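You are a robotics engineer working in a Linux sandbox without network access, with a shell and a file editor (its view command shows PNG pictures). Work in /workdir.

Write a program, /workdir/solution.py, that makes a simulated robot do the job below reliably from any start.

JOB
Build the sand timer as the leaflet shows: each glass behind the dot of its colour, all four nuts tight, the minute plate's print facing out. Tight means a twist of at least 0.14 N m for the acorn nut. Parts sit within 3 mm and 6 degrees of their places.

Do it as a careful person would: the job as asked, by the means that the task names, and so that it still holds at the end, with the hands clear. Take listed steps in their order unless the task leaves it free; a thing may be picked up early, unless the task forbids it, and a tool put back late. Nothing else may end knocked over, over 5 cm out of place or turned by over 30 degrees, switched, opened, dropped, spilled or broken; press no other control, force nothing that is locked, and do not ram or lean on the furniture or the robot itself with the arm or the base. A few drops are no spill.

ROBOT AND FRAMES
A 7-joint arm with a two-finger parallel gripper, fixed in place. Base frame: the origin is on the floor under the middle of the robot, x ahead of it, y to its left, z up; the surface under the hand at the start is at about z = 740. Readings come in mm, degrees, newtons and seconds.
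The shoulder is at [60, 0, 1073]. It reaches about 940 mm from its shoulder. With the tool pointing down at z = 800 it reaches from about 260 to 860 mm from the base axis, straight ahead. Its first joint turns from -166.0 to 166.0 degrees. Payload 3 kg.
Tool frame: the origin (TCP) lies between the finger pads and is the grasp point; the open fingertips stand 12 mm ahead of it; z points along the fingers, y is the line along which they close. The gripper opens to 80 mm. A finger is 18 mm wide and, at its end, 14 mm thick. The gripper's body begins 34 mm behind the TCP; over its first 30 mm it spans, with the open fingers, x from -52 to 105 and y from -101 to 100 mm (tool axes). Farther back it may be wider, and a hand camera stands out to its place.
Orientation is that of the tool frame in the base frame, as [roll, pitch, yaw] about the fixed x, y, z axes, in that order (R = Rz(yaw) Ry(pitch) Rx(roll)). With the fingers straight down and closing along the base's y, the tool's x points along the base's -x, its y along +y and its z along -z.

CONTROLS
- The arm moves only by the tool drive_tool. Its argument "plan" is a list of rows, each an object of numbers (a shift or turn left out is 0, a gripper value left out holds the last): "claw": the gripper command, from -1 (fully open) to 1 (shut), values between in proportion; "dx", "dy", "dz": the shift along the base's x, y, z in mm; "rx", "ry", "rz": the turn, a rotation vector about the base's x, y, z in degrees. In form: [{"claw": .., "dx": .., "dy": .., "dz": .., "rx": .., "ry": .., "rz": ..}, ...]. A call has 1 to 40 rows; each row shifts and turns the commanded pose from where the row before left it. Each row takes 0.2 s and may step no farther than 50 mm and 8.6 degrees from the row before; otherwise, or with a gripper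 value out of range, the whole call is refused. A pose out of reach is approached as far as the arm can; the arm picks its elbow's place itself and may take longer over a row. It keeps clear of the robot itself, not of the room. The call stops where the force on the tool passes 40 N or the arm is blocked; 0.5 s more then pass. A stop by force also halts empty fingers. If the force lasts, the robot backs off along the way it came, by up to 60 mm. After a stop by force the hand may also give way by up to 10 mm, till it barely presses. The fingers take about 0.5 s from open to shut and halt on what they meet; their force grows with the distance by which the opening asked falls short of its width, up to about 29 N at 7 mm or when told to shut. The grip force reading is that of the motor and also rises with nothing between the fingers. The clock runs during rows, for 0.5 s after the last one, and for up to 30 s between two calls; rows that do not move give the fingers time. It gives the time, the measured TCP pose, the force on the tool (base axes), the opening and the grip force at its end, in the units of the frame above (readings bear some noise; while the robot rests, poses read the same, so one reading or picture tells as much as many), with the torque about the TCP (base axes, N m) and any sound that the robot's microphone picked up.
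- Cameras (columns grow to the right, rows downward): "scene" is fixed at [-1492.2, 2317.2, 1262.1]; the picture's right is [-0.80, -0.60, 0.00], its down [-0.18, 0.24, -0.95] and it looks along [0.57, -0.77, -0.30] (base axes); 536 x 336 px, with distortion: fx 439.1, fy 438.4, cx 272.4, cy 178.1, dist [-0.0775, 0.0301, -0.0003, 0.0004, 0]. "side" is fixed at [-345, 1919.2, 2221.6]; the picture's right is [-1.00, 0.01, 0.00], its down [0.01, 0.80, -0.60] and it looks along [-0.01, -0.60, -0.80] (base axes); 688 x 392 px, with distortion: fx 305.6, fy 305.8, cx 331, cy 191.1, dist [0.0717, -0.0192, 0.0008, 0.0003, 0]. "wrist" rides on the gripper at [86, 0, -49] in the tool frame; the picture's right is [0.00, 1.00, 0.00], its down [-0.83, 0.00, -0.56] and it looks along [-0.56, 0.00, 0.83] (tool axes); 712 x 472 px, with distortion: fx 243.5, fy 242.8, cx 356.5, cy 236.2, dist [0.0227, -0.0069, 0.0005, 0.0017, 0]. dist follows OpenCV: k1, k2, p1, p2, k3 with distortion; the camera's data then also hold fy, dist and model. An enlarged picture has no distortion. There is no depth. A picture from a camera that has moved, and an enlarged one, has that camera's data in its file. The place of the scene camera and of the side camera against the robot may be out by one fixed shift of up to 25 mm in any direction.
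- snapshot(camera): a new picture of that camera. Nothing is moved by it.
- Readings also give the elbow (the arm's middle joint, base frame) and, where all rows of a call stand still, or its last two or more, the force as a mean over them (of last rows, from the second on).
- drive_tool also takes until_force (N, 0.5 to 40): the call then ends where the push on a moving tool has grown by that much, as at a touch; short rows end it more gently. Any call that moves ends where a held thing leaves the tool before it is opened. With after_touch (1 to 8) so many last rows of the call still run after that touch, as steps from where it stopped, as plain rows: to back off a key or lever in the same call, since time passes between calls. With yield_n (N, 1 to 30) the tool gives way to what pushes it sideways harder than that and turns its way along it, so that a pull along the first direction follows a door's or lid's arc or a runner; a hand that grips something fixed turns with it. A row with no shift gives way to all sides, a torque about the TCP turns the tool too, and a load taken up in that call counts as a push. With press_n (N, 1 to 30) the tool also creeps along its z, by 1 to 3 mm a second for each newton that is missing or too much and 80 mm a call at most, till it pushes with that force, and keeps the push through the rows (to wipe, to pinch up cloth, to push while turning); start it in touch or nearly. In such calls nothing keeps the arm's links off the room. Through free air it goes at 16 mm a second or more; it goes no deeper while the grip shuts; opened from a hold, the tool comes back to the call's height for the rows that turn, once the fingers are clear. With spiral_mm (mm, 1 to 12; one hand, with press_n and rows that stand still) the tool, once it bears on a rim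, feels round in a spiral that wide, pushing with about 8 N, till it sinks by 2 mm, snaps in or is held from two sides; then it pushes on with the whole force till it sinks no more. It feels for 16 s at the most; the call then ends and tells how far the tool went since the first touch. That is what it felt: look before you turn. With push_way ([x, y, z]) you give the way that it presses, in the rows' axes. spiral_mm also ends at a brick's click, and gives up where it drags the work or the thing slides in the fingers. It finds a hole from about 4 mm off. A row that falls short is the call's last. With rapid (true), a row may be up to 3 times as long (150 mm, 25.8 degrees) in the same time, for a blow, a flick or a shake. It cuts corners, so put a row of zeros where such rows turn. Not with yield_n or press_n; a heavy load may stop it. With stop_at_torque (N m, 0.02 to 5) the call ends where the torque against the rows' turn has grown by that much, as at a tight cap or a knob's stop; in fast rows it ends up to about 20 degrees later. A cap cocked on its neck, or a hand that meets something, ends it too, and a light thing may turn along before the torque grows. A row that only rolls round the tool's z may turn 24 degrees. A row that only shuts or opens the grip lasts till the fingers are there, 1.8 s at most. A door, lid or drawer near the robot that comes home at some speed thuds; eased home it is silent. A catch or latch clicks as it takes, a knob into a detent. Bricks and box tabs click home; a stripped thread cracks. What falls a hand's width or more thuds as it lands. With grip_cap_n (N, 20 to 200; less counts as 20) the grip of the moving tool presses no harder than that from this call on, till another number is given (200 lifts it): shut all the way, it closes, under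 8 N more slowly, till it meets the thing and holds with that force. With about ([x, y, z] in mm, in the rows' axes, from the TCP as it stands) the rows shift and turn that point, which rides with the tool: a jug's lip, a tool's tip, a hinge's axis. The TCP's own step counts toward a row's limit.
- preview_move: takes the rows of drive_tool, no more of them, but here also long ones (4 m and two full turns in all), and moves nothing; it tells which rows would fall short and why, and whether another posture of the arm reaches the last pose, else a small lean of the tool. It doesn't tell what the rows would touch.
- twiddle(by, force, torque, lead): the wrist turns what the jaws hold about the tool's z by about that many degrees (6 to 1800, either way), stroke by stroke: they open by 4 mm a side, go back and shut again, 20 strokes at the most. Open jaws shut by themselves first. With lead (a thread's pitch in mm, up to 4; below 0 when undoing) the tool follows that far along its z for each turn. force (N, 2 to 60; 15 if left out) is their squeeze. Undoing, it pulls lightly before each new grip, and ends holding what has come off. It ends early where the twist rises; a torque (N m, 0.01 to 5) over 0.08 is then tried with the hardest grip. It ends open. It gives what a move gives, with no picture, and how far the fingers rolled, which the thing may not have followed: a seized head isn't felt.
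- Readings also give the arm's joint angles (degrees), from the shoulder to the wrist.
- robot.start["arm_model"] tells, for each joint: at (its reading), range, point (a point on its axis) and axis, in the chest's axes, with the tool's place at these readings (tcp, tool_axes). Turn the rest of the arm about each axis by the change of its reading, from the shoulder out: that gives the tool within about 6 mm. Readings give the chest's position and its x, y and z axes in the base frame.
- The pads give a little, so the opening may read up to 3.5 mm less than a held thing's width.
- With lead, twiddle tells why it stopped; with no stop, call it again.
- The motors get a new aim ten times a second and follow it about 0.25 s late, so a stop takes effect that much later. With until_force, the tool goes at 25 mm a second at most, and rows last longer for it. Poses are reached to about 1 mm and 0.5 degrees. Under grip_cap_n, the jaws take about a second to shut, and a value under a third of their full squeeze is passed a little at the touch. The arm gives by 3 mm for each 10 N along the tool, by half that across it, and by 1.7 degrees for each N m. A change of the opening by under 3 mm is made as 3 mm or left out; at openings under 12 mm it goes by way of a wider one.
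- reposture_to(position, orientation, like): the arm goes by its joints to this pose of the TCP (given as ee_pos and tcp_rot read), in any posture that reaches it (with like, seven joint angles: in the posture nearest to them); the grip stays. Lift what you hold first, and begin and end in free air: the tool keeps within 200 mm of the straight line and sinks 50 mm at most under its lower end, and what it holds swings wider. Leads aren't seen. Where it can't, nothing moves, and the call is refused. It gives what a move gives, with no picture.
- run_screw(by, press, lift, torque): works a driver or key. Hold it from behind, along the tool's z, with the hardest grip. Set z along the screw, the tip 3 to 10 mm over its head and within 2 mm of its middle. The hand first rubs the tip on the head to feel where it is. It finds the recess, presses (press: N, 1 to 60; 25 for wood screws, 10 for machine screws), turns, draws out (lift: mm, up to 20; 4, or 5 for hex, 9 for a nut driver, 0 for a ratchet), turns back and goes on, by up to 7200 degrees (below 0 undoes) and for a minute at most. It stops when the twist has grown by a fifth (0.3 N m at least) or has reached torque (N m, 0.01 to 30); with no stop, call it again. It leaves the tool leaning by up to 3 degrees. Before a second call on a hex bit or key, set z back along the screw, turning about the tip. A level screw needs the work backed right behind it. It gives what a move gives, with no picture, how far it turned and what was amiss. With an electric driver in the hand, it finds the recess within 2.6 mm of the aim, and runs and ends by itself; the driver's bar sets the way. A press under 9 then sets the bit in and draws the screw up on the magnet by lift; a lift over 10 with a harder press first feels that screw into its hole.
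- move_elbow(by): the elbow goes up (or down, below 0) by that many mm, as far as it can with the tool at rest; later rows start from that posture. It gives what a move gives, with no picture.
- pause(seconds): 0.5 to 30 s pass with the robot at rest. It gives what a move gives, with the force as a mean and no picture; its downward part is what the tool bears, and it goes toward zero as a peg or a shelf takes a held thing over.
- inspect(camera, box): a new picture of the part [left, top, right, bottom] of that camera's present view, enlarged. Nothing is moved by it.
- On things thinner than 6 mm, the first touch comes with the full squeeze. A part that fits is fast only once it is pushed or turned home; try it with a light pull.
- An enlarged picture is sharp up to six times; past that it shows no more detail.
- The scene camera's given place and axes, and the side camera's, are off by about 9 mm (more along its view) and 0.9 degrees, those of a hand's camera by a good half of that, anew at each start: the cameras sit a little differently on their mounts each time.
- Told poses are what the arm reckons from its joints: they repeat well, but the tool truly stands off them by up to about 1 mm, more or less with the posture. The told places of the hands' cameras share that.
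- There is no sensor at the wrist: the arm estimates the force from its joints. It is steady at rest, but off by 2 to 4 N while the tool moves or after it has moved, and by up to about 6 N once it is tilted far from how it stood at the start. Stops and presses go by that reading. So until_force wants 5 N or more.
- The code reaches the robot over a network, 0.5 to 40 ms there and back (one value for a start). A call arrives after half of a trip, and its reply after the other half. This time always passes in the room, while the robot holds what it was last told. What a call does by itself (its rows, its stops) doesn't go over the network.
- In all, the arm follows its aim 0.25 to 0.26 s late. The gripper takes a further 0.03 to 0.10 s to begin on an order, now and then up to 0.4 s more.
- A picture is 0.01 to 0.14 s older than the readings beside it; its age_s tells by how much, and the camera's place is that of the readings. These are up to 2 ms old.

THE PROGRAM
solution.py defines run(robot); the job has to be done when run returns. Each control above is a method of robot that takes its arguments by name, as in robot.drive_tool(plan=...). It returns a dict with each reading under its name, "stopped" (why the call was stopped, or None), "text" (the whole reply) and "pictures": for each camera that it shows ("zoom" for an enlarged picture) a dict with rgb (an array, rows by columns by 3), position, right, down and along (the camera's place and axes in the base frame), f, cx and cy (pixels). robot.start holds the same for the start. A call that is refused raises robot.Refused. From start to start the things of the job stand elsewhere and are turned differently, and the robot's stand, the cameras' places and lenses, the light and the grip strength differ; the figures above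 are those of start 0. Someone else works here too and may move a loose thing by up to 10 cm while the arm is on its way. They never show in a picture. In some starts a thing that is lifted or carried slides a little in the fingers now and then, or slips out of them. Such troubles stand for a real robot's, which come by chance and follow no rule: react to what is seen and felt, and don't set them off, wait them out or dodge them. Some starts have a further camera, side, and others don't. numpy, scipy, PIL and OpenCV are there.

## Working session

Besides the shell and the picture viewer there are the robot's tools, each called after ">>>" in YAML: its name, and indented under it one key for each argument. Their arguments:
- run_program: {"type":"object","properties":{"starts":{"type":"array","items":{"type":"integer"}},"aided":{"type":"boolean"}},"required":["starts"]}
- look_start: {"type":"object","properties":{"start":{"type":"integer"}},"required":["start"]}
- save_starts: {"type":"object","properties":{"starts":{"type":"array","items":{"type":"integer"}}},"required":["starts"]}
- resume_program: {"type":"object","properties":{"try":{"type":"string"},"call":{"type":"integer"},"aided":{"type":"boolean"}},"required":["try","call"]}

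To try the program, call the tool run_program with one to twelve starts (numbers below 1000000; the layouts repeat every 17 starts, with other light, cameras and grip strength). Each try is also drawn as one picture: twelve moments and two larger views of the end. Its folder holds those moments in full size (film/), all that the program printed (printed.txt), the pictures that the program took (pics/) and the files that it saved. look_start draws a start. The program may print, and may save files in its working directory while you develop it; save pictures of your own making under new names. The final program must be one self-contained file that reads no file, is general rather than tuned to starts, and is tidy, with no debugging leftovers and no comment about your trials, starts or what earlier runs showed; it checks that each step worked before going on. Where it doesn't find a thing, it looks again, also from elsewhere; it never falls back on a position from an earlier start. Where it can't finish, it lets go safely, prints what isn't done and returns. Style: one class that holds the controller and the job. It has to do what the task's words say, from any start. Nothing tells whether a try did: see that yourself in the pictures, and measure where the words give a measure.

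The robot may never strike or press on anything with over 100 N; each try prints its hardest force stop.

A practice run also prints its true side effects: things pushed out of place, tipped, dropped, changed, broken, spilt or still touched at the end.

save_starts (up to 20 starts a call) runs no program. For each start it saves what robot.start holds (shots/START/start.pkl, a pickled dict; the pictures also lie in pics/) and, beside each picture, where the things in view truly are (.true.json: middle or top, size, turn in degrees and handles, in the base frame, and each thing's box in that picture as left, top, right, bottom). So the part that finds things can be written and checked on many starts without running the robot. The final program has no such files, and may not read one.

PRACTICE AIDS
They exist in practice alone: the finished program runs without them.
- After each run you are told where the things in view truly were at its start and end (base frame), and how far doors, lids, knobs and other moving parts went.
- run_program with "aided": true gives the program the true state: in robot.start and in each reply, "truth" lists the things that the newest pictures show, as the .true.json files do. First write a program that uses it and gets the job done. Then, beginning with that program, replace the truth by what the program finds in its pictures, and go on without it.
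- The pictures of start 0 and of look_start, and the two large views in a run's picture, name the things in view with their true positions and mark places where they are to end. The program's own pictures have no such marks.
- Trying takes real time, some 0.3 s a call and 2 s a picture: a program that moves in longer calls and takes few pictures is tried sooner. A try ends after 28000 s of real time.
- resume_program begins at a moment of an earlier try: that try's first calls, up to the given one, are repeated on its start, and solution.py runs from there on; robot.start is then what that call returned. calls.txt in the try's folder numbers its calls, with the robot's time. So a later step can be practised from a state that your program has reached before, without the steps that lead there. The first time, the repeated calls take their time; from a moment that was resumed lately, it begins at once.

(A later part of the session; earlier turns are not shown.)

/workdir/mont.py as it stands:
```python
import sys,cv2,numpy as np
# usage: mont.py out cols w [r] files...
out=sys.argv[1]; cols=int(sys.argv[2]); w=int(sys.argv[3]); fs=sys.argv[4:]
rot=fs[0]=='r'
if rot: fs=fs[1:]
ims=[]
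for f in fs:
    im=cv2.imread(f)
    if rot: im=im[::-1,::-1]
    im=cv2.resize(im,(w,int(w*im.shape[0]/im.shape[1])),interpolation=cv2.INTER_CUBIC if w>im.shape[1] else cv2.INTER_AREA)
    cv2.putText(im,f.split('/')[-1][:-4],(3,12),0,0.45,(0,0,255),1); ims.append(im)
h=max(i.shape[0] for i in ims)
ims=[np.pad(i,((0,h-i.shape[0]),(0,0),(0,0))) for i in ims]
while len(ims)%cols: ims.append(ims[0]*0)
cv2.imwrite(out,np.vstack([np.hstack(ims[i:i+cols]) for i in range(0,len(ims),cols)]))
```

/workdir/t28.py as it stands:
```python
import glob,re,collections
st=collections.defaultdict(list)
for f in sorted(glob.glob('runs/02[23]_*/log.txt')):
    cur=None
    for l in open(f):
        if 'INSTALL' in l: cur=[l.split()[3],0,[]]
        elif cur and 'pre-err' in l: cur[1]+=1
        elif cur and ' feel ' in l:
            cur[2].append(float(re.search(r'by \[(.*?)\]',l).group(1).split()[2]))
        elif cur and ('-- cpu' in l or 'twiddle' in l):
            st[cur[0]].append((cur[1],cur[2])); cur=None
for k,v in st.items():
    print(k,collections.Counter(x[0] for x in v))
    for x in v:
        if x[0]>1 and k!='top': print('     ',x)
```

>>> run_program:
  starts: [153,155,157,158,159,162,163,164]

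```text
start 153: the program ran to its end; ended at 175 s after 173 calls; force stops 0; side effects: none; picture: runs/028_start153/film.png
truly, at the start (base frame, mm): timer base middle [591.0, -55.0, 808.0], turned 169.0 degrees; cork seat middle [575.0, 134.0, 750.0], turned 59.0 degrees; blue sand glass middle [705.0, 300.0, 793.0], turned 90.0 degrees; steel cap middle [424.0, 133.0, 753.0], turned -48.0 degrees; cork seat middle [870.0, 317.0, 750.0], turned 102.0 degrees; yellow sand glass middle [660.0, 74.0, 787.0], turned 147.0 degrees; steel cap middle [518.0, 261.0, 753.0], turned -25.0 degrees; cork seat middle [791.0, 323.0, 750.0], turned 147.0 degrees; red sand glass middle [705.0, 370.0, 793.0], turned 90.0 degrees; steel cap middle [498.0, 351.0, 753.0], turned -31.0 degrees; spindle middle [752.0, -257.0, 796.0], turned 86.0 degrees; spindle middle [748.0, -317.0, 796.0], turned 86.0 degrees; spindle middle [744.0, -376.0, 796.0], turned 86.0 degrees; spindle middle [740.0, -436.0, 796.0], turned 86.0 degrees; timer top middle [470.0, -298.0, 746.0], turned 94.0 degrees; minute plate middle [750.0, 11.0, 761.0], turned -104.0 degrees
truly, at the end (base frame, mm): timer base middle [591.0, -55.0, 808.0], turned 169.0 degrees; cork seat middle [575.0, 134.0, 750.0], turned 59.0 degrees; blue sand glass middle [705.0, 300.0, 793.0], turned 90.0 degrees; steel cap middle [424.0, 133.0, 753.0], turned -48.0 degrees; cork seat middle [870.0, 317.0, 750.0], turned 102.0 degrees; yellow sand glass middle [660.0, 74.0, 787.0], turned 147.0 degrees; steel cap middle [518.0, 261.0, 753.0], turned -25.0 degrees; cork seat middle [791.0, 323.0, 750.0], turned 147.0 degrees; red sand glass middle [705.0, 370.0, 793.0], turned 90.0 degrees; steel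 cap middle [498.0, 351.0, 753.0], turned -31.0 degrees; spindle middle [752.0, -257.0, 796.0], turned 86.0 degrees; spindle middle [748.0, -317.0, 796.0], turned 86.0 degrees; spindle middle [744.0, -376.0, 796.0], turned 86.0 degrees; spindle middle [740.0, -436.0, 796.0], turned 86.0 degrees; timer top middle [470.0, -298.0, 746.0], turned 94.0 degrees; minute plate middle [750.0, 11.0, 761.0], turned -104.0 degrees
Trouble: there is no way to fit a plate
Trouble: there is no way to fit a plate
Trouble: there is no way to fit a plate
Trouble: there is no way to fit a plate
done 18/19 sim 175 real 364 cpu 83

start 155: the program ran to its end; ended at 172 s after 173 calls; force stops 0; side effects: none; picture: runs/028_start155/film.png
truly, at the start (base frame, mm): timer base middle [656.0, 33.0, 808.0], turned 73.0 degrees; cork seat middle [516.0, 79.0, 750.0], turned 98.0 degrees; blue sand glass middle [687.0, 297.0, 793.0], turned 86.0 degrees; steel cap middle [821.0, 290.0, 753.0], turned 11.0 degrees; cork seat middle [537.0, 353.0, 750.0], turned -41.0 degrees; yellow sand glass middle [681.0, 227.0, 793.0], turned 86.0 degrees; steel cap middle [439.0, 318.0, 753.0], turned -148.0 degrees; cork seat middle [417.0, 94.0, 750.0], turned 4.0 degrees; red sand glass middle [775.0, 475.0, 787.0], turned 25.0 degrees; steel cap middle [818.0, 406.0, 753.0], turned -161.0 degrees; spindle middle [781.0, -175.0, 796.0], turned 79.0 degrees; spindle middle [770.0, -234.0, 796.0], turned 79.0 degrees; spindle middle [758.0, -293.0, 796.0], turned 79.0 degrees; spindle middle [746.0, -352.0, 796.0], turned 79.0 degrees; timer top middle [473.0, -163.0, 746.0], turned 79.0 degrees; minute plate middle [780.0, 50.0, 761.0], turned -90.0 degrees
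truly, at the end (base frame, mm): timer base middle [656.0, 33.0, 808.0], turned 73.0 degrees; cork seat middle [516.0, 79.0, 750.0], turned 98.0 degrees; blue sand glass middle [687.0, 297.0, 793.0], turned 86.0 degrees; steel cap middle [821.0, 290.0, 753.0], turned 11.0 degrees; cork seat middle [537.0, 353.0, 750.0], turned -41.0 degrees; yellow sand glass middle [681.0, 227.0, 793.0], turned 86.0 degrees; steel cap middle [439.0, 318.0, 753.0], turned -148.0 degrees; cork seat middle [417.0, 94.0, 750.0], turned 4.0 degrees; red sand glass middle [775.0, 475.0, 787.0], turned 25.0 degrees; steel cap middle [818.0, 406.0, 753.0], turned -161.0 degrees; spindle middle [781.0, -175.0, 796.0], turned 79.0 degrees; spindle middle [770.0, -234.0, 796.0], turned 79.0 degrees; spindle middle [758.0, -293.0, 796.0], turned 79.0 degrees; spindle middle [746.0, -352.0, 796.0], turned 79.0 degrees; timer top middle [473.0, -163.0, 746.0], turned 79.0 degrees; minute plate middle [780.0, 50.0, 761.0], turned -90.0 degrees
Trouble: there is no way to fit a plate
Trouble: there is no way to fit a plate
Trouble: there is no way to fit a plate
Trouble: there is no way to fit a plate
done 18/19 sim 172 real 358 cpu 79

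start 157: the program ran to its end; ended at 228 s after 183 calls; force stops 0; side effects: none; picture: runs/028_start157/film.png
truly, at the start (base frame, mm): timer base middle [596.0, 95.0, 808.0], turned -90.0 degrees; cork seat middle [580.0, 275.0, 750.0], turned -3.0 degrees; blue sand glass middle [725.0, 271.0, 793.0], turned 99.0 degrees; steel cap middle [689.0, 461.0, 753.0], turned -18.0 degrees; cork seat middle [598.0, 514.0, 750.0], turned -179.0 degrees; yellow sand glass middle [735.0, 201.0, 793.0], turned 99.0 degrees; steel cap middle [610.0, 330.0, 753.0], turned -23.0 degrees; cork seat middle [471.0, 112.0, 750.0], turned -6.0 degrees; red sand glass middle [830.0, 437.0, 787.0], turned -12.0 degrees; steel cap middle [402.0, 216.0, 753.0], turned 45.0 degrees; spindle middle [758.0, -162.0, 796.0], turned 80.0 degrees; spindle middle [748.0, -221.0, 796.0], turned 80.0 degrees; spindle middle [738.0, -280.0, 796.0], turned 80.0 degrees; spindle middle [728.0, -339.0, 796.0], turned 80.0 degrees; timer top middle [639.0, -255.0, 764.0], turned 96.0 degrees; minute plate middle [742.0, 38.0, 761.0], turned -67.0 degrees
truly, at the end (base frame, mm): timer base middle [596.0, 95.0, 808.0], turned -90.0 degrees; cork seat middle [580.0, 275.0, 750.0], turned -3.0 degrees; blue sand glass middle [725.0, 271.0, 793.0], turned 99.0 degrees; steel cap middle [689.0, 461.0, 753.0], turned -18.0 degrees; cork seat middle [598.0, 514.0, 750.0], turned -179.0 degrees; yellow sand glass middle [735.0, 201.0, 793.0], turned 99.0 degrees; steel cap middle [610.0, 330.0, 753.0], turned -23.0 degrees; cork seat middle [471.0, 112.0, 750.0], turned -6.0 degrees; red sand glass middle [830.0, 437.0, 787.0], turned -12.0 degrees; steel cap middle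 [402.0, 216.0, 753.0], turned 45.0 degrees; spindle middle [758.0, -162.0, 796.0], turned 80.0 degrees; spindle middle [748.0, -221.0, 796.0], turned 80.0 degrees; spindle middle [738.0, -280.0, 796.0], turned 80.0 degrees; spindle middle [728.0, -339.0, 796.0], turned 80.0 degrees; timer top middle [639.0, -255.0, 764.0], turned 96.0 degrees; minute plate middle [552.0, 96.0, 770.0], turned -90.0 degrees
Trouble: the plate can no longer go in this way
The sand timer is built.
done 19/19 sim 228 real 365 cpu 48

start 158: the program ran to its end; ended at 174 s after 173 calls; force stops 0; side effects: none; picture: runs/028_start158/film.png
truly, at the start (base frame, mm): timer base middle [587.0, 99.0, 808.0], turned 159.0 degrees; cork seat middle [728.0, 553.0, 750.0], turned 177.0 degrees; blue sand glass middle [634.0, 455.0, 793.0], turned 80.0 degrees; steel cap middle [526.0, 394.0, 753.0], turned -176.0 degrees; cork seat middle [751.0, 294.0, 750.0], turned -4.0 degrees; yellow sand glass middle [673.0, 234.0, 787.0], turned 53.0 degrees; steel cap middle [581.0, 278.0, 753.0], turned 100.0 degrees; cork seat middle [775.0, 468.0, 750.0], turned -93.0 degrees; red sand glass middle [646.0, 524.0, 793.0], turned 80.0 degrees; steel cap middle [477.0, 333.0, 753.0], turned 60.0 degrees; spindle middle [804.0, -136.0, 796.0], turned 94.0 degrees; spindle middle [809.0, -196.0, 796.0], turned 94.0 degrees; spindle middle [813.0, -256.0, 796.0], turned 94.0 degrees; spindle middle [818.0, -316.0, 796.0], turned 94.0 degrees; timer top middle [467.0, -255.0, 746.0], turned -76.0 degrees; minute plate middle [760.0, 120.0, 761.0], turned -85.0 degrees
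truly, at the end (base frame, mm): timer base middle [587.0, 99.0, 808.0], turned 159.0 degrees; blue sand glass middle [634.0, 455.0, 793.0], turned 80.0 degrees; steel cap middle [526.0, 394.0, 753.0], turned -176.0 degrees; cork seat middle [751.0, 294.0, 750.0], turned -4.0 degrees; yellow sand glass middle [673.0, 234.0, 787.0], turned 53.0 degrees; steel cap middle [581.0, 278.0, 753.0], turned 100.0 degrees; red sand glass middle [646.0, 524.0, 793.0], turned 80.0 degrees; steel cap middle [477.0, 333.0, 753.0], turned 60.0 degrees; spindle middle [804.0, -136.0, 796.0], turned 94.0 degrees; spindle middle [809.0, -196.0, 796.0], turned 94.0 degrees; spindle middle [813.0, -256.0, 796.0], turned 94.0 degrees; spindle middle [818.0, -316.0, 796.0], turned 94.0 degrees; timer top middle [467.0, -255.0, 746.0], turned -76.0 degrees; minute plate middle [760.0, 120.0, 761.0], turned -85.0 degrees; acorn nut middle [583.0, -81.0, 754.0], turned 53.0 degrees; acorn nut middle [591.0, -157.0, 754.0], turned 124.0 degrees
Trouble: there is no way to fit a plate
Trouble: there is no way to fit a plate
Trouble: there is no way to fit a plate
Trouble: there is no way to fit a plate
done 18/19 sim 174 real 359 cpu 80

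start 159: the program ran to its end; ended at 170 s after 173 calls; force stops 0; side effects: none; picture: runs/028_start159/film.png
truly, at the start (base frame, mm): timer base middle [656.0, 7.0, 808.0], turned 104.0 degrees; cork seat middle [758.0, 175.0, 750.0], turned 138.0 degrees; blue sand glass middle [654.0, 347.0, 793.0], turned 94.0 degrees; steel cap middle [659.0, 195.0, 753.0], turned 18.0 degrees; cork seat middle [522.0, 325.0, 750.0], turned 24.0 degrees; yellow sand glass middle [659.0, 277.0, 793.0], turned 94.0 degrees; steel cap middle [422.0, 252.0, 753.0], turned 0.0 degrees; cork seat middle [536.0, 176.0, 750.0], turned 161.0 degrees; red sand glass middle [746.0, 412.0, 787.0], turned -155.0 degrees; steel cap middle [495.0, 101.0, 753.0], turned 103.0 degrees; spindle middle [754.0, -180.0, 796.0], turned 97.0 degrees; spindle middle [761.0, -239.0, 796.0], turned 97.0 degrees; spindle middle [768.0, -299.0, 796.0], turned 97.0 degrees; spindle middle [775.0, -358.0, 796.0], turned 97.0 degrees; timer top middle [687.0, -278.0, 764.0], turned -83.0 degrees; minute plate middle [780.0, 50.0, 761.0], turned -90.0 degrees
truly, at the end (base frame, mm): timer base middle [656.0, 7.0, 808.0], turned 104.0 degrees; cork seat middle [758.0, 175.0, 750.0], turned 138.0 degrees; blue sand glass middle [654.0, 347.0, 793.0], turned 94.0 degrees; steel cap middle [659.0, 195.0, 753.0], turned 18.0 degrees; cork seat middle [522.0, 325.0, 750.0], turned 24.0 degrees; yellow sand glass middle [659.0, 277.0, 793.0], turned 94.0 degrees; steel cap middle [422.0, 252.0, 753.0], turned 0.0 degrees; cork seat middle [536.0, 176.0, 750.0], turned 161.0 degrees; red sand glass middle [746.0, 412.0, 787.0], turned -155.0 degrees; steel cap middle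 [495.0, 101.0, 753.0], turned 103.0 degrees; spindle middle [754.0, -180.0, 796.0], turned 97.0 degrees; spindle middle [761.0, -239.0, 796.0], turned 97.0 degrees; spindle middle [768.0, -299.0, 796.0], turned 97.0 degrees; spindle middle [775.0, -358.0, 796.0], turned 97.0 degrees; timer top middle [687.0, -278.0, 764.0], turned -83.0 degrees; minute plate middle [780.0, 50.0, 761.0], turned -90.0 degrees
Trouble: there is no way to fit a plate
Trouble: there is no way to fit a plate
Trouble: there is no way to fit a plate
Trouble: there is no way to fit a plate
done 18/19 sim 170 real 345 cpu 72

start 162: the program ran to its end; ended at 397 s after 335 calls; force stops 0; side effects: none; picture: runs/028_start162/film.png
truly, at the start (base frame, mm): timer base middle [656.0, -17.0, 808.0], turned -95.0 degrees; cork seat middle [603.0, 155.0, 750.0], turned -39.0 degrees; blue sand glass middle [731.0, 256.0, 793.0], turned 125.0 degrees; steel cap middle [440.0, 118.0, 753.0], turned 158.0 degrees; cork seat middle [518.0, 230.0, 750.0], turned -119.0 degrees; yellow sand glass middle [771.0, 198.0, 793.0], turned 125.0 degrees; steel cap middle [504.0, 129.0, 753.0], turned 45.0 degrees; cork seat middle [523.0, -18.0, 750.0], turned -31.0 degrees; red sand glass middle [691.0, 314.0, 793.0], turned 125.0 degrees; steel cap middle [479.0, 282.0, 753.0], turned -9.0 degrees; spindle middle [751.0, -224.0, 796.0], turned 95.0 degrees; spindle middle [756.0, -283.0, 796.0], turned 95.0 degrees; spindle middle [761.0, -343.0, 796.0], turned 95.0 degrees; spindle middle [766.0, -403.0, 796.0], turned 95.0 degrees; timer top middle [681.0, -320.0, 764.0], turned -85.0 degrees; minute plate middle [764.0, -69.0, 761.0], turned -96.0 degrees
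truly, at the end (base frame, mm): timer base middle [656.0, -17.0, 808.0], turned -95.0 degrees; cork seat middle [603.0, 155.0, 750.0], turned -39.0 degrees; blue sand glass middle [731.0, 256.0, 793.0], turned 125.0 degrees; steel cap middle [440.0, 118.0, 753.0], turned 158.0 degrees; cork seat middle [518.0, 230.0, 750.0], turned -119.0 degrees; yellow sand glass middle [771.0, 198.0, 793.0], turned 125.0 degrees; steel cap middle [504.0, 129.0, 753.0], turned 45.0 degrees; cork seat middle [523.0, -18.0, 750.0], turned -31.0 degrees; red sand glass middle [691.0, 314.0, 793.0], turned 125.0 degrees; steel cap middle [479.0, 282.0, 753.0], turned -9.0 degrees; spindle middle [355.0, 284.0, 788.0], turned 134.0 degrees; spindle middle [756.0, -283.0, 796.0], turned 95.0 degrees; spindle middle [761.0, -343.0, 796.0], turned 95.0 degrees; spindle middle [766.0, -403.0, 796.0], turned 95.0 degrees; timer top middle [681.0, -320.0, 764.0], turned -85.0 degrees; minute plate middle [624.0, -17.0, 763.0], turned -95.0 degrees
Trouble: the plate is not seen in its slot
Trouble: no plate was found
Trouble: no plate was found
Trouble: no plate was found
done 18/19 sim 397 real 689 cpu 190

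start 163: the program ran to its end; ended at 175 s after 135 calls; force stops 0; side effects: none; picture: runs/028_start163/film.png
truly, at the start (base frame, mm): timer base middle [648.0, -29.0, 808.0], turned -86.0 degrees; cork seat middle [742.0, 196.0, 750.0], turned -117.0 degrees; blue sand glass middle [670.0, 300.0, 793.0], turned 91.0 degrees; steel cap middle [679.0, 135.0, 753.0], turned -62.0 degrees; cork seat middle [452.0, 240.0, 750.0], turned -81.0 degrees; yellow sand glass middle [671.0, 230.0, 793.0], turned 91.0 degrees; steel cap middle [579.0, 274.0, 753.0], turned 143.0 degrees; cork seat middle [545.0, 403.0, 750.0], turned -3.0 degrees; red sand glass middle [810.0, 334.0, 787.0], turned -115.0 degrees; steel cap middle [511.0, -50.0, 753.0], turned 22.0 degrees; spindle middle [774.0, -232.0, 796.0], turned 81.0 degrees; spindle middle [764.0, -291.0, 796.0], turned 81.0 degrees; spindle middle [755.0, -350.0, 796.0], turned 81.0 degrees; spindle middle [745.0, -409.0, 796.0], turned 81.0 degrees; timer top middle [465.0, -372.0, 746.0], turned -77.0 degrees; minute plate middle [757.0, 43.0, 761.0], turned -85.0 degrees
truly, at the end (base frame, mm): timer base middle [648.0, -29.0, 808.0], turned -86.0 degrees; cork seat middle [742.0, 196.0, 750.0], turned -117.0 degrees; blue sand glass middle [670.0, 300.0, 793.0], turned 91.0 degrees; steel cap middle [679.0, 135.0, 753.0], turned -62.0 degrees; cork seat middle [452.0, 240.0, 750.0], turned -81.0 degrees; yellow sand glass middle [671.0, 230.0, 793.0], turned 91.0 degrees; steel cap middle [579.0, 274.0, 753.0], turned 143.0 degrees; cork seat middle [545.0, 403.0, 750.0], turned -3.0 degrees; red sand glass middle [810.0, 334.0, 787.0], turned -115.0 degrees; steel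 cap middle [511.0, -50.0, 753.0], turned 22.0 degrees; spindle middle [774.0, -232.0, 796.0], turned 81.0 degrees; spindle middle [764.0, -291.0, 796.0], turned 81.0 degrees; spindle middle [755.0, -350.0, 796.0], turned 81.0 degrees; spindle middle [745.0, -409.0, 796.0], turned 81.0 degrees; timer top middle [465.0, -372.0, 746.0], turned -77.0 degrees; minute plate middle [603.0, -33.0, 770.0], turned -86.0 degrees
The sand timer is built.
done 19/19 sim 175 real 310 cpu 35

start 164: the program ran to its end; ended at 144 s after 112 calls; force stops 0; side effects: none; picture: runs/028_start164/film.png
truly, at the start (base frame, mm): timer base middle [429.0, 37.0, 808.0], turned -11.0 degrees; cork seat middle [589.0, 368.0, 750.0], turned 78.0 degrees; blue sand glass middle [700.0, 301.0, 793.0], turned 86.0 degrees; steel cap middle [458.0, 146.0, 753.0], turned 5.0 degrees; cork seat middle [715.0, 74.0, 750.0], turned 75.0 degrees; yellow sand glass middle [694.0, 231.0, 793.0], turned 86.0 degrees; steel cap middle [396.0, 148.0, 753.0], turned 68.0 degrees; cork seat middle [595.0, 120.0, 750.0], turned 92.0 degrees; red sand glass middle [705.0, 371.0, 793.0], turned 86.0 degrees; spindle middle [780.0, -150.0, 796.0], turned 86.0 degrees; spindle middle [776.0, -210.0, 796.0], turned 86.0 degrees; spindle middle [772.0, -270.0, 796.0], turned 86.0 degrees; spindle middle [768.0, -330.0, 796.0], turned 86.0 degrees; timer top middle [697.0, -235.0, 764.0], turned -94.0 degrees; minute plate middle [785.0, 101.0, 761.0], turned -89.0 degrees; acorn nut middle [597.0, -3.0, 750.0], turned 49.0 degrees
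truly, at the end (base frame, mm): timer base middle [429.0, 37.0, 808.0], turned -11.0 degrees; cork seat middle [589.0, 368.0, 750.0], turned 78.0 degrees; blue sand glass middle [700.0, 301.0, 793.0], turned 86.0 degrees; steel cap middle [458.0, 146.0, 753.0], turned 5.0 degrees; cork seat middle [715.0, 74.0, 750.0], turned 75.0 degrees; yellow sand glass middle [694.0, 231.0, 793.0], turned 86.0 degrees; steel cap middle [396.0, 148.0, 753.0], turned 68.0 degrees; cork seat middle [595.0, 120.0, 750.0], turned 92.0 degrees; red sand glass middle [705.0, 371.0, 793.0], turned 86.0 degrees; steel cap middle [878.0, 344.0, 753.0], turned 23.0 degrees; spindle middle [780.0, -150.0, 796.0], turned 86.0 degrees; spindle middle [776.0, -210.0, 796.0], turned 86.0 degrees; spindle middle [772.0, -270.0, 796.0], turned 86.0 degrees; spindle middle [768.0, -330.0, 796.0], turned 86.0 degrees; timer top middle [697.0, -235.0, 764.0], turned -94.0 degrees; minute plate middle [421.0, -7.0, 770.0], turned -11.0 degrees
The sand timer is built.
done 19/19 sim 144 real 242 cpu 26
```

```bash
cd /workdir; for s in 157 162 163 164; do echo == $s; sed -n '/TAKE plate/,$p' runs/028_start$s/log.txt | grep -v 'pre-err\|cpu\|^ *[0-9]* *[0-9.]*  *      ' | cut -c1-190 | head -60; done
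```

```text
== 157
  62   45.2 TAKE plate ivory [742.9  37.4 760.9] upright tilt [24.7  9. ] merit -21
  65   69.7   sight plate match 0.90 d [-0.2  0.5  0.   0.   0.  -0.3] 
  67   71.4   sight plate match 0.97 d [ 0.  -0.1  0.   0.   0.   0. ] 
  69   73.9   feel False short by [0.  0.2 0. ] [ 0.2  0.1 -0.2] F [-1.2, -1.7, 0.5]
  70   74.8   grip 0 -> 2.1 32.2
  71   76.0 INSTALL plate at [ 50.8 -56.7  20.5] tilt [18.3  5. ] merit -11
  73   80.2   carried in 4.2 joints off [ 4.3 -0.  -4.3 -0.1 -0.3  0.1  0.1] err [-0.1  0.4 -0.3 -0.  -0.1 -0.1]
  74   80.2   base score 0.97 d [0.  0.4 0.1 0. ] 
  75   80.2   held plate match 0.94 -> 1.00 d [ 0.   0.2  0.  -0.1 -0.   0.2] free 1.00 [ 0.1  0.  -0.1] 
  77   82.4   base score 0.86 d [ 0.  -0.1  0.1 -0. ] 
  78   82.4   held plate match 1.00 -> 1.00 d [ 0. -0.  0. -0. -0.  0.] free 1.00 [ 0.1 -0.  -0.1] 
  78   82.4 DELIBERATE MISS 6
  81   85.2   edge rise 3.06
  83   93.3    drive_tool pos [554.8, -10.8, 797.2] F [0.5, -0.2, 1.9] gap 2.1 stopped in row 10: the force on the tool changed by as much as was ask []
  83   93.3   feel True short by [-0.2 -0.4 -4.8] [-0.3  0.   0.2] F [0.5, -0.2, 1.9]
  84   93.3   edge rise 8.07
  84   93.3 lower_plate False
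  87   96.0   base score 0.96 d [-0.2  0.1 -0.2  0. ] 
  88   96.0   held plate match 0.45 -> 1.00 d [ 0.  -0.6 -0.1 -0.  -0.   0. ] free 1.00 [ 0.  -0.1 -0.1] 
  91   98.7   edge rise 2.20
  93  106.5    drive_tool pos [550.1, -11.7, 796.9] F [0.0, -1.0, 2.1] gap 2.1 stopped in row 9: the force on the tool changed by as much as was aske []
  93  106.5   feel True short by [ 0.9  1.1 -4.6] [-0.1 -0.2 -0.2] F [0.0, -1.0, 2.1]
  94  106.5   edge rise 9.03
  94  106.5 lower_plate False
  95  107.9 TROUBLE the plate can no longer go in this way
  95  107.9 SET DOWN plate
  96  107.9   held plate match 0.49 -> 1.00 d [-0.   0.7  0.1  0.   0.  -0.1] free 1.00 [ 0.   0.  -0.1] 
  98  113.0   carried in 5.1 joints off [ 3.8 -0.1 -4.9 -0.   4.2  0.6 -1.6] err [-0.9 -0.1  0.1  0.4  0.2  0.4]
  99  114.5   feel False short by [-0.8 -0.5 -0.4] [0.4 0.2 0.4] F [0.5, -0.6, 2.2]
 100  116.2   feel False short by [-0.7 -0.2 -1.5] [0.3 0.2 0.4] F [0.2, -0.8, 5.1]
 101  117.1   grip 13 -> 12.9 0.0
 102  118.2   at [739.6  39.  757.4] True
 104  121.7   grip 0 -> 0.0 24.1
 140  144.2   base score 0.96 d [-0.1 -0.5  0.8  0. ] 
 140  144.2 STOCK True base [608.3  95.  740.8] -89.9 corr [  2.2   0.8 -10.4  -0.   -0.3  -0.5] leaflet True
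 140  144.2 TAKE plate ivory [738.6  39.1 760.9] upright tilt [24.3 13. ] merit -20
 143  169.4   sight plate match 0.74 d [0.  0.2 0.  0.  0.  0.1] 
 145  171.1   sight plate match 0.73 d [-0.4 -0.2  0.   0.   0.  -0. ] 
 147  173.6   feel False short by [ 0.4 -0.1  0.2] [-0.1  0.   0.2] F [1.5, -1.6, 1.3]
 148  174.5   grip 0 -> 2.1 32.6
 149  175.6 INSTALL plate at [ 50.8 -56.7  20.5] tilt [18.6  5. ] merit -12
 151  179.9   carried in 4.3 joints off [ 2.8 -0.1 -2.6  0.3 -0.2 -0.4  0.1] err [ 0.6 -0.7  0.5  0.2  0.2 -0.1]
 152  179.9   base score 0.97 d [ 0.2  0.5 -0.9  0. ] 
 153  179.9   held plate match 1.00 -> 1.00 d [ 0.  0.  0.  0.  0. -0.] free 1.00 [ 0.1  0.  -0.2] 
 155  182.1   base score 0.93 d [-0.1 -0.4  0.2 -0.1] 
 156  182.1   held plate match 1.00 -> 1.00 d [ 0.  -0.   0.  -0.  -0.   0.1] free 1.00 [ 0.1  0.  -0.1] 
 159  184.7   edge rise 4.54
 161  192.4    drive_tool pos [549.2, -12.0, 800.8] F [1.0, -0.8, 1.0] gap 2.1 stopped in row 9: the force on the tool changed by as much as was aske []
 161  192.4   feel True short by [-0.6 -0.3 -8. ] [ 0.1  0.2 -0. ] F [1.0, -0.8, 1.0]
 162  192.4   edge rise 5.74
 163  193.8 lower_plate True
 164  194.7   grip 13 -> 12.9 0.0
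 166  197.8 PUSH
 169  203.0   base score 0.93 d [-0.   0.  -0.1  0. ] 
 170  203.0   check plate 0.98 1 51 sway -0.6 
 175  212.0   feel False short by [-0.1  0.3  0.4] [-0.  -0.  -0.2] F [0.8, -0.6, 2.0]
 176  218.8   feel False short by [-0.3  1.  -0.7] [-0.   0.  -0.1] F [0.9, -4.8, 1.2]
 178  222.4 PUSH
 181  225.6   base score 0.97 d [ 0.2 -0.1 -0.1 -0. ] 
 182  225.6   check plate 0.99 0 0 sway -0.0 
== 162
  79  103.8 TAKE plate ivory [763.4 -69.  760.9] upright tilt [35.  0.] merit -12
  82  113.0   sight plate match 0.97 d [ 0.2  0.   0.   0.   0.  -0. ] 
  84  114.6   sight plate match 0.97 d [-0.3 -0.2  0.   0.   0.  -0. ] 
  86  117.1   feel False short by [-0.  -0.1 -0.7] [-0.2 -0.1 -0. ] F [1.0, -2.4, 0.9]
  87  118.0   grip 0 -> 2.1 32.8
  88  119.1 INSTALL plate at [ 50.8 -56.7  20.5] tilt [28.6  5. ] merit -12
  90  123.3   carried in 4.2 joints off [ 1.7  0.  -1.8 -0.1  0.6  0.5 -0.6] err [-0.  -0.1  0.2  0.   0.  -0.2]
  91  123.3   base score 0.96 d [-0.5 -0.  -0.3  0. ] 
  92  123.3   held plate match 0.88 -> 0.96 d [ 0.1 -0.4  0.  -0.  -0.   0.1] free 0.96 [-0.  -0.  -0.1] 
  94  125.0   base score 0.93 d [ 0.1  0.3  0.1 -0. ] 
  95  125.0   held plate match 0.91 -> 0.92 d [ 0.   0.1  0.  -0.  -0.   0. ] free 0.92 [-0.  -0.  -0.1] 
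  95  125.0 DELIBERATE MISS -6
  98  127.8   edge rise 1.76
 100  135.6    drive_tool pos [593.0, -119.4, 798.1] F [1.2, -1.8, 2.6] gap 2.1 stopped in row 9: the force on the tool changed by as much as was aske []
 100  135.6   feel True short by [ 0.5  0.2 -5.5] [-0.3  0.2 -0. ] F [1.2, -1.8, 2.6]
 101  135.6   edge rise -0.50
 102  137.0 lower_plate True
 103  137.9   grip 13 -> 13.0 0.1
 105  141.1 PUSH
 108  146.3   base score 0.90 d [ 0.  -0.9 -0.3 -0.1] 
 109  146.3   check plate 0.80 1 51 sway -5.5 
 114  155.1   feel False short by [-0.  -0.1 -0.2] [ 0.2 -0.   0.1] F [1.6, -2.3, 2.9]
 115  162.0   feel False short by [-1.5  0.9 -0.2] [ 0.2 -0.   0.1] F [1.3, -2.6, 2.2]
 117  165.8 PUSH
 120  168.8   base score 0.85 d [-0.1  0.2 -0.   0.1] 
 121  168.8   check plate 0.89 -1 3 sway -3.7 
 126  178.9   feel False short by [-0.2 -0.3 -0.5] [-0.1  0.  -0. ] F [0.0, -2.0, 2.0]
 127  180.8   feel False short by [0.4 0.1 0.2] [-0.1  0.  -0. ] F [0.9, -1.3, 2.8]
 129  184.4 PUSH
 132  188.3   base score 0.80 d [ 0.1  0.  -0.  -0. ] 
 133  188.3   check plate 0.32 1 39 sway 5.0 
 133  188.3 TROUBLE the plate is not seen in its slot
 135  191.4   grip 0 -> 0.0 18.8
 171  211.8   base score 0.71 d [-0.3  0.5 -0.5  0. ] 
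 171  211.8 STOCK False base [666.6 -18.  738.9] -94.7 corr [-8.6  1.2  3.  -0.7  0.3  0.5] leaflet True
 201  249.9 STOCK False base [666.6 -18.  738.9] -94.7 corr [-8.6  1.2  3.  -0.7  0.3  0.5] leaflet True
 201  249.9 TROUBLE no plate was found
 202  266.4   grip 0 -> 0.0 18.7
 238  288.9   base score 0.70 d [ 0.1 -0.1 -0.2  0. ] 
 238  288.9 STOCK False base [666.7 -18.  738.7] -94.7 corr [-8.6  1.2  3.  -0.7  0.3  0.5] leaflet True
 268  324.5 STOCK False base [666.7 -18.  738.7] -94.7 corr [-8.6  1.2  3.  -0.7  0.3  0.5] leaflet True
 268  324.5 TROUBLE no plate was found
 269  340.0   grip 0 -> 0.0 18.6
 305  363.8   base score 0.68 d [ 0.  -0.2  0.3 -0.1] 
 305  363.8 STOCK False base [666.7 -18.2 738.9] -94.8 corr [-8.6  1.2  3.  -0.7  0.3  0.5] leaflet True
 335  397.2 STOCK False base [666.7 -18.2 738.9] -94.8 corr [-8.6  1.2  3.  -0.7  0.3  0.5] leaflet True
 335  397.2 TROUBLE no plate was found
== 163
  62   47.3 TAKE plate ivory [756.8  40.9 761. ] upright tilt [35.  0.] merit -13
  65   76.2   sight plate match 0.99 d [ 0.1  1.3  0.   0.   0.  -0.1] 
  67   77.8   sight plate match 1.00 d [-0.1 -0.2  0.   0.   0.   0. ] 
  69   80.4   feel False short by [-0.3  0.  -0.5] [ 0.1 -0.1 -0.2] F [0.3, 0.5, 1.7]
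  70   81.3   grip 0 -> 2.1 36.9
  71   82.4 INSTALL plate at [-50.8 -56.7  20.5] tilt [28.5 -5. ] merit -12
  73   86.5   carried in 4.1 joints off [ 0.2 -0.2 -0.3  0.1  0.1 -0.2 -0.1] err [-0.  -0.4 -1.1 -0.1  0.1 -0.1]
  74   86.5   base score 0.96 d [-0.1  0.  -0.2 -0.1] 
  75   86.5   held plate match 0.37 -> 1.00 d [ 0.3 -0.7  0.2  0.  -0.  -0. ] free 1.00 [ 0.  -0.  -0.1] 
  77   88.1   base score 0.94 d [-0.3 -0.4  0.2  0.1] 
  78   88.1   held plate match 0.96 -> 0.98 d [ 0.5 -0.2  0.3  0.  -0.  -0. ] free 0.98 [ 0.  -0.  -0.1] 
  78   88.1 DELIBERATE MISS 6
  81   90.5   edge rise 2.81
  83   98.5    drive_tool pos [596.9, 75.1, 797.7] F [0.4, 1.5, 2.1] gap 2.1 stopped in row 10: the force on the tool changed by as much as was ask []
  83   98.5   feel True short by [ 0.2 -0.7 -4.8] [ 0.4  0.1 -0.2] F [0.4, 1.5, 2.1]
  84   98.5   edge rise 8.90
  84   98.5 lower_plate False
  87  101.0   base score 0.90 d [-0.1  0.1 -0.2  0. ] 
  88  101.0   held plate match 0.97 -> 1.00 d [ 0.   0.   0.   0.1 -0.  -0.1] free 1.00 [ 0.  -0.  -0.1] 
  91  103.4   edge rise 2.38
  93  111.2    drive_tool pos [592.2, 73.8, 798.8] F [-0.1, 1.2, 1.9] gap 2.1 stopped in row 9: the force on the tool changed by as much as was aske []
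  93  111.2   feel True short by [-0.2  0.7 -5.9] [-0.6 -0.1  0.2] F [-0.1, 1.2, 1.9]
  94  111.2   edge rise 8.26
  94  111.2 lower_plate False
  97  113.7   base score 0.90 d [ 0.1 -0.2 -0.2  0. ] 
  98  113.7   held plate match 0.97 -> 1.00 d [ 0.   0.2 -0.   0.  -0.  -0. ] free 1.00 [ 0.1  0.  -0.2] 
 101  116.1   edge rise 1.01
 103  124.2    drive_tool pos [591.7, 73.6, 796.9] F [-0.7, 1.5, 2.3] gap 2.1 stopped in row 10: the force on the tool changed by as much as was ask []
 103  124.2   feel True short by [ 0.6 -1.2 -4.3] [ 0.5  0.3 -0.1] F [-0.7, 1.5, 2.3]
 104  124.2   edge rise 9.20
 104  124.2 lower_plate False
 107  126.6   base score 0.96 d [-0.1 -0.   0.2  0. ] 
 108  126.6   held plate match 1.00 -> 1.00 d [ 0.  0. -0. -0.  0.  0.] free 1.00 [ 0.   0.  -0.1] 
 111  129.0   edge rise 3.26
 113  136.3    drive_tool pos [591.9, 73.6, 802.2] F [-1.2, -0.1, 2.0] gap 2.1 stopped in row 7: the force on the tool changed by as much as was aske []
 113  136.3   feel True short by [ 0.4  1.4 -9. ] [-0.2 -0.2 -0. ] F [-1.2, -0.1, 2.0]
 114  136.3   edge rise 3.60
 115  137.7 lower_plate True
 116  138.7   grip 13 -> 13.2 0.1
 118  141.9 PUSH
 121  145.2   base score 0.93 d [ 0.2  0.2  0.1 -0.1] 
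 122  145.2   check plate 0.97 -1 54 sway -0.3 
 127  156.0   feel False short by [-0.4 -0.1 -0. ] [-0.1 -0.1  0.2] F [0.4, -0.5, 1.2]
 128  163.3    drive_tool pos [591.1, 85.2, 792.6] F [-1.2, 3.2, 1.4] gap 79.8 stopped in row 33: the force on the tool changed by as much as was ask []
 128  163.3   feel True short by [ 1.6 -2.  -0.5] [-0.1 -0.1  0.2] F [-1.2, 3.2, 1.4]
 130  167.3 PUSH
 133  173.2   base score 0.96 d [0. 0. 0. 0.] 
 134  173.2   check plate 0.96 0 0 sway 0.0 
== 164
  59   44.0 TAKE plate ivory [783.7 101.7 761. ] upright tilt [34. 13.] merit -19
  62   67.8   sight plate match 0.91 d [ 0.3 -0.4  0.   0.   0.   0. ] 
  64   69.5   sight plate match 0.96 d [ 0.2 -0.4  0.   0.   0.   0.1] 
  66   72.1   feel False short by [ 0.4 -0.3  0.3] [ 0.1 -0.2  0.1] F [-0.2, -0.2, 1.8]
  67   73.1   grip 0 -> 2.3 20.0
  68   74.2 INSTALL plate at [ 50.8 -56.7  20.5] tilt [28.4  5. ] merit -12
  70   79.3   carried in 5.1 joints off [ 5.4  0.2 -5.5 -0.1  1.4  0.2 -1. ] err [ 0.2  0.4  0.2  0.2 -0.   0.1]
  71   79.3   base score 0.92 d [0.4 0.2 0.2 0. ] 
  72   79.3   held plate match 0.79 -> 0.98 d [-0.  -0.5 -0.   0.1  0.  -0.2] free 0.98 [-0. -0. -0.] 
  74   81.0   base score 0.93 d [-0.2 -0.3  0.  -0.1] 
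  75   81.0   held plate match 0.98 -> 0.98 d [ 0.  -0.3 -0.   0.   0.  -0.1] free 0.98 [ 0. -0. -0.] 
  75   81.0 DELIBERATE MISS 6
  78   83.7   edge rise 3.72
  80   91.9    drive_tool pos [527.8, -23.1, 796.8] F [-0.4, -0.6, 1.5] gap 2.3 stopped in row 10: the force on the tool changed by as much as was ask []
  80   91.9   feel True short by [-1.   0.7 -3.5] [ 0.1 -0.2  0.2] F [-0.4, -0.6, 1.5]
  81   91.9   edge rise 9.85
  81   91.9 lower_plate False
  84   94.4   base score 0.96 d [-0.1 -0.1  0.1 -0. ] 
  85   94.4   held plate match 1.00 -> 0.93 d [ 0.  -0.1 -0.  -0.  -0.   0. ] free 0.93 [ 0.   0.  -0.1] 
  88   97.0   edge rise 3.88
  90  104.6    drive_tool pos [525.5, -29.4, 800.8] F [0.7, -0.4, 1.2] gap 2.3 stopped in row 8: the force on the tool changed by as much as was aske []
  90  104.6   feel True short by [-0.  -0.3 -7.3] [-0.  -0.2 -0. ] F [0.7, -0.4, 1.2]
  91  104.6   edge rise 4.95
  92  106.1 lower_plate True
  93  107.1   grip 13 -> 13.3 0.0
  95  110.3 PUSH
  98  114.6   base score 0.94 d [-0.1  0.6  0.1  0. ] 
  99  114.6   check plate 0.95 1 51 sway -0.4 
 104  126.2   feel False short by [-0.5  0.5  0.1] [ 0.1 -0.1 -0.1] F [0.3, 0.4, 1.9]
 105  133.1   feel False short by [-1.5 -0.8 -1.1] [0.1 0.1 0. ] F [5.3, -1.2, 1.4]
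 107  136.8 PUSH
 110  142.1   base score 0.93 d [0.1 0.1 0.3 0. ] 
 111  142.1   check plate 0.95 0 0 sway -0.2 
```

```bash
cd /workdir; python mont.py /tmp/m.jpg 4 400 runs/028_start162/o*_edge.jpg runs/028_start157/o*_edge.jpg runs/028_start163/o*_edge.jpg; python t28.py runs/02[3-7]_* 2>&1 | tail -12
```

```text
      (2, [-11.9, -11.6, -5.1])
      (2, [-12.4, -12.2, -4.9])
      (2, [-12.4, -12.4, -5.5])
glass Counter({1: 35, 2: 1})
      (2, [-8.0, -8.0, -5.5])
cap Counter({1: 36, 0: 1})
spindle Counter({1: 48, 0: 3})
top Counter({1: 9, 2: 2, 10: 1})
nut Counter({1: 14, 0: 3})
plate Counter({5: 1, 3: 1})
      (5, [-6.1, -6.7])
      (3, [-7.8])
```

View /tmp/m.jpg

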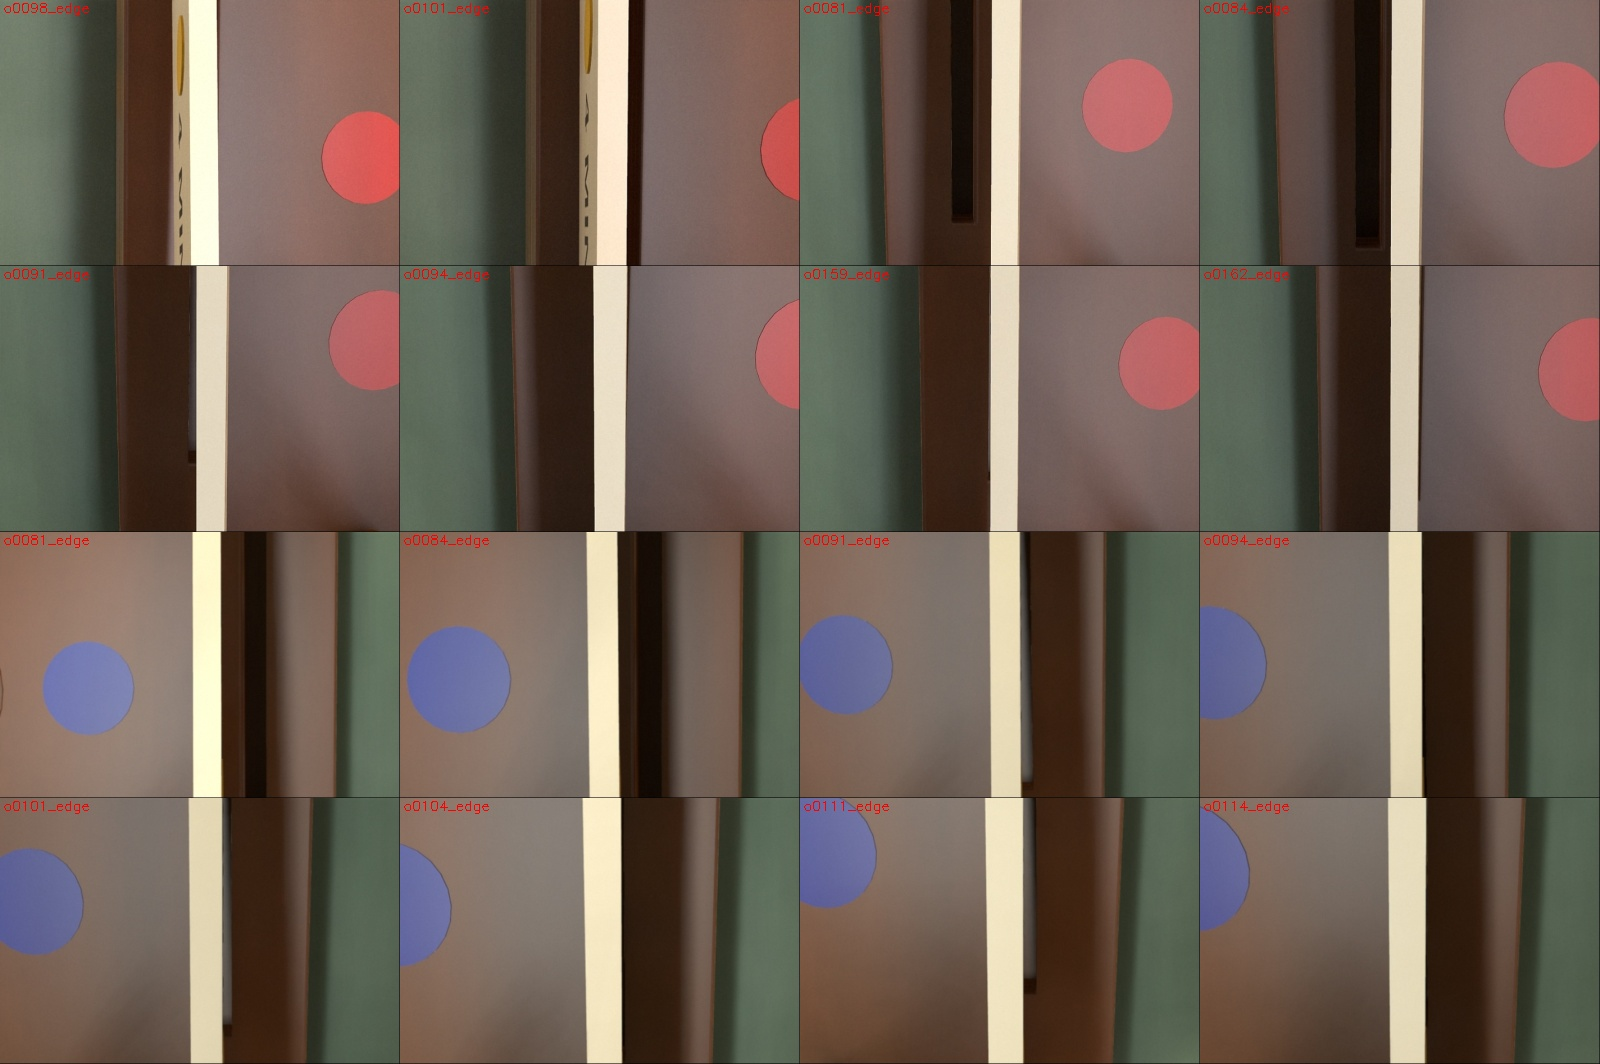

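```bash
cd /workdir; for f in runs/02[1-7]_*/log.txt; do awk -v f=$f '/INSTALL plate/{on=1; s=$0; sub(/.*tilt/,"",s); out=f" "s} on&&/feel /{x=$0; sub(/.*short by /,"",x); sub(/\].*/,"]",x); out=out" "x} on&&/grip 13|TROUBLE/{print out; on=0}' $f; done
```

```text
runs/021_start137/log.txt  [28.2 -5. ] merit -12 [-0.4 -0.8 -4.6] [ 0.3  0.8 -8.9]
runs/021_start139/log.txt  [28.2  5. ] merit -12 [-0.2  0.5 -8.8]
runs/021_start144/log.txt  [18.6  5. ] merit -12 [ 0.1  0.3 -9.5]
runs/021_start145/log.txt  [28.4  5. ] merit -12 [-0.1  0.5 -8.9]
runs/022_start153/log.txt  [28.7 -5. ] merit -8 [ 0.4  0.2 -6.1] [-0.8 -0.7 -6.7]
runs/022_start155/log.txt  [28.3 -5. ] merit -13 [-0.2  0.4 -7.8]
runs/027_start171/log.txt  [28.5 -5. ] merit -6 [-0.3 -0.3 -8.8]
runs/027_start173/log.txt  [28.4  5. ] merit -12 [ 0.4 -0.8 -9. ]
runs/027_start176/log.txt  [28.6 -5. ] merit -12 [-0.  -0.2 -5.5] [-0.4  0.4 -3.4] [-0.2 -0.7 -6.4]
runs/027_start176/log.txt  [28.6 -5. ] merit -12 [-1.5 -0.7 -5.9] [-0.4  0.6 -3.5] [-0.1  0.2 -6.2]
runs/027_start176/log.txt  [28.6 -5. ] merit -12 [-2.1  1.4 -6.4] [ 0.3  0.1 -2.6] [-0.4  0.2 -6.6]
runs/027_start177/log.txt  [28.3 -5. ] merit -13 [-1.   1.5 -7.9]
runs/027_start179/log.txt  [28.6  5. ] merit -12 [-0.7  0.9 -8.7]
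runs/027_start180/log.txt  [28.4 -5. ] merit -12 [ 0.1  0.1 -8.1]
runs/027_start181/log.txt  [18.7  5. ] merit -12 [-1.1 -0.3 -6.4] [-0.1  0.7 -7.2]
runs/027_start182/log.txt  [28.6  5. ] merit -7 [-0.2  0.1 -8.6]
runs/027_start183/log.txt  [18.4 -5. ] merit -13 [-2.2 -0.5 -7.6]
runs/027_start184/log.txt  [28.4 -5. ] merit -13 [-0.2  1.8 -6.6] [ 0.6 -0.1 -7.5]
runs/027_start185/log.txt  [28.6  5. ] merit -12 [-0.3  0.9 -4.7] [-0.   0.2 -6.3] [ -1.7   0.6 -11.2]
```

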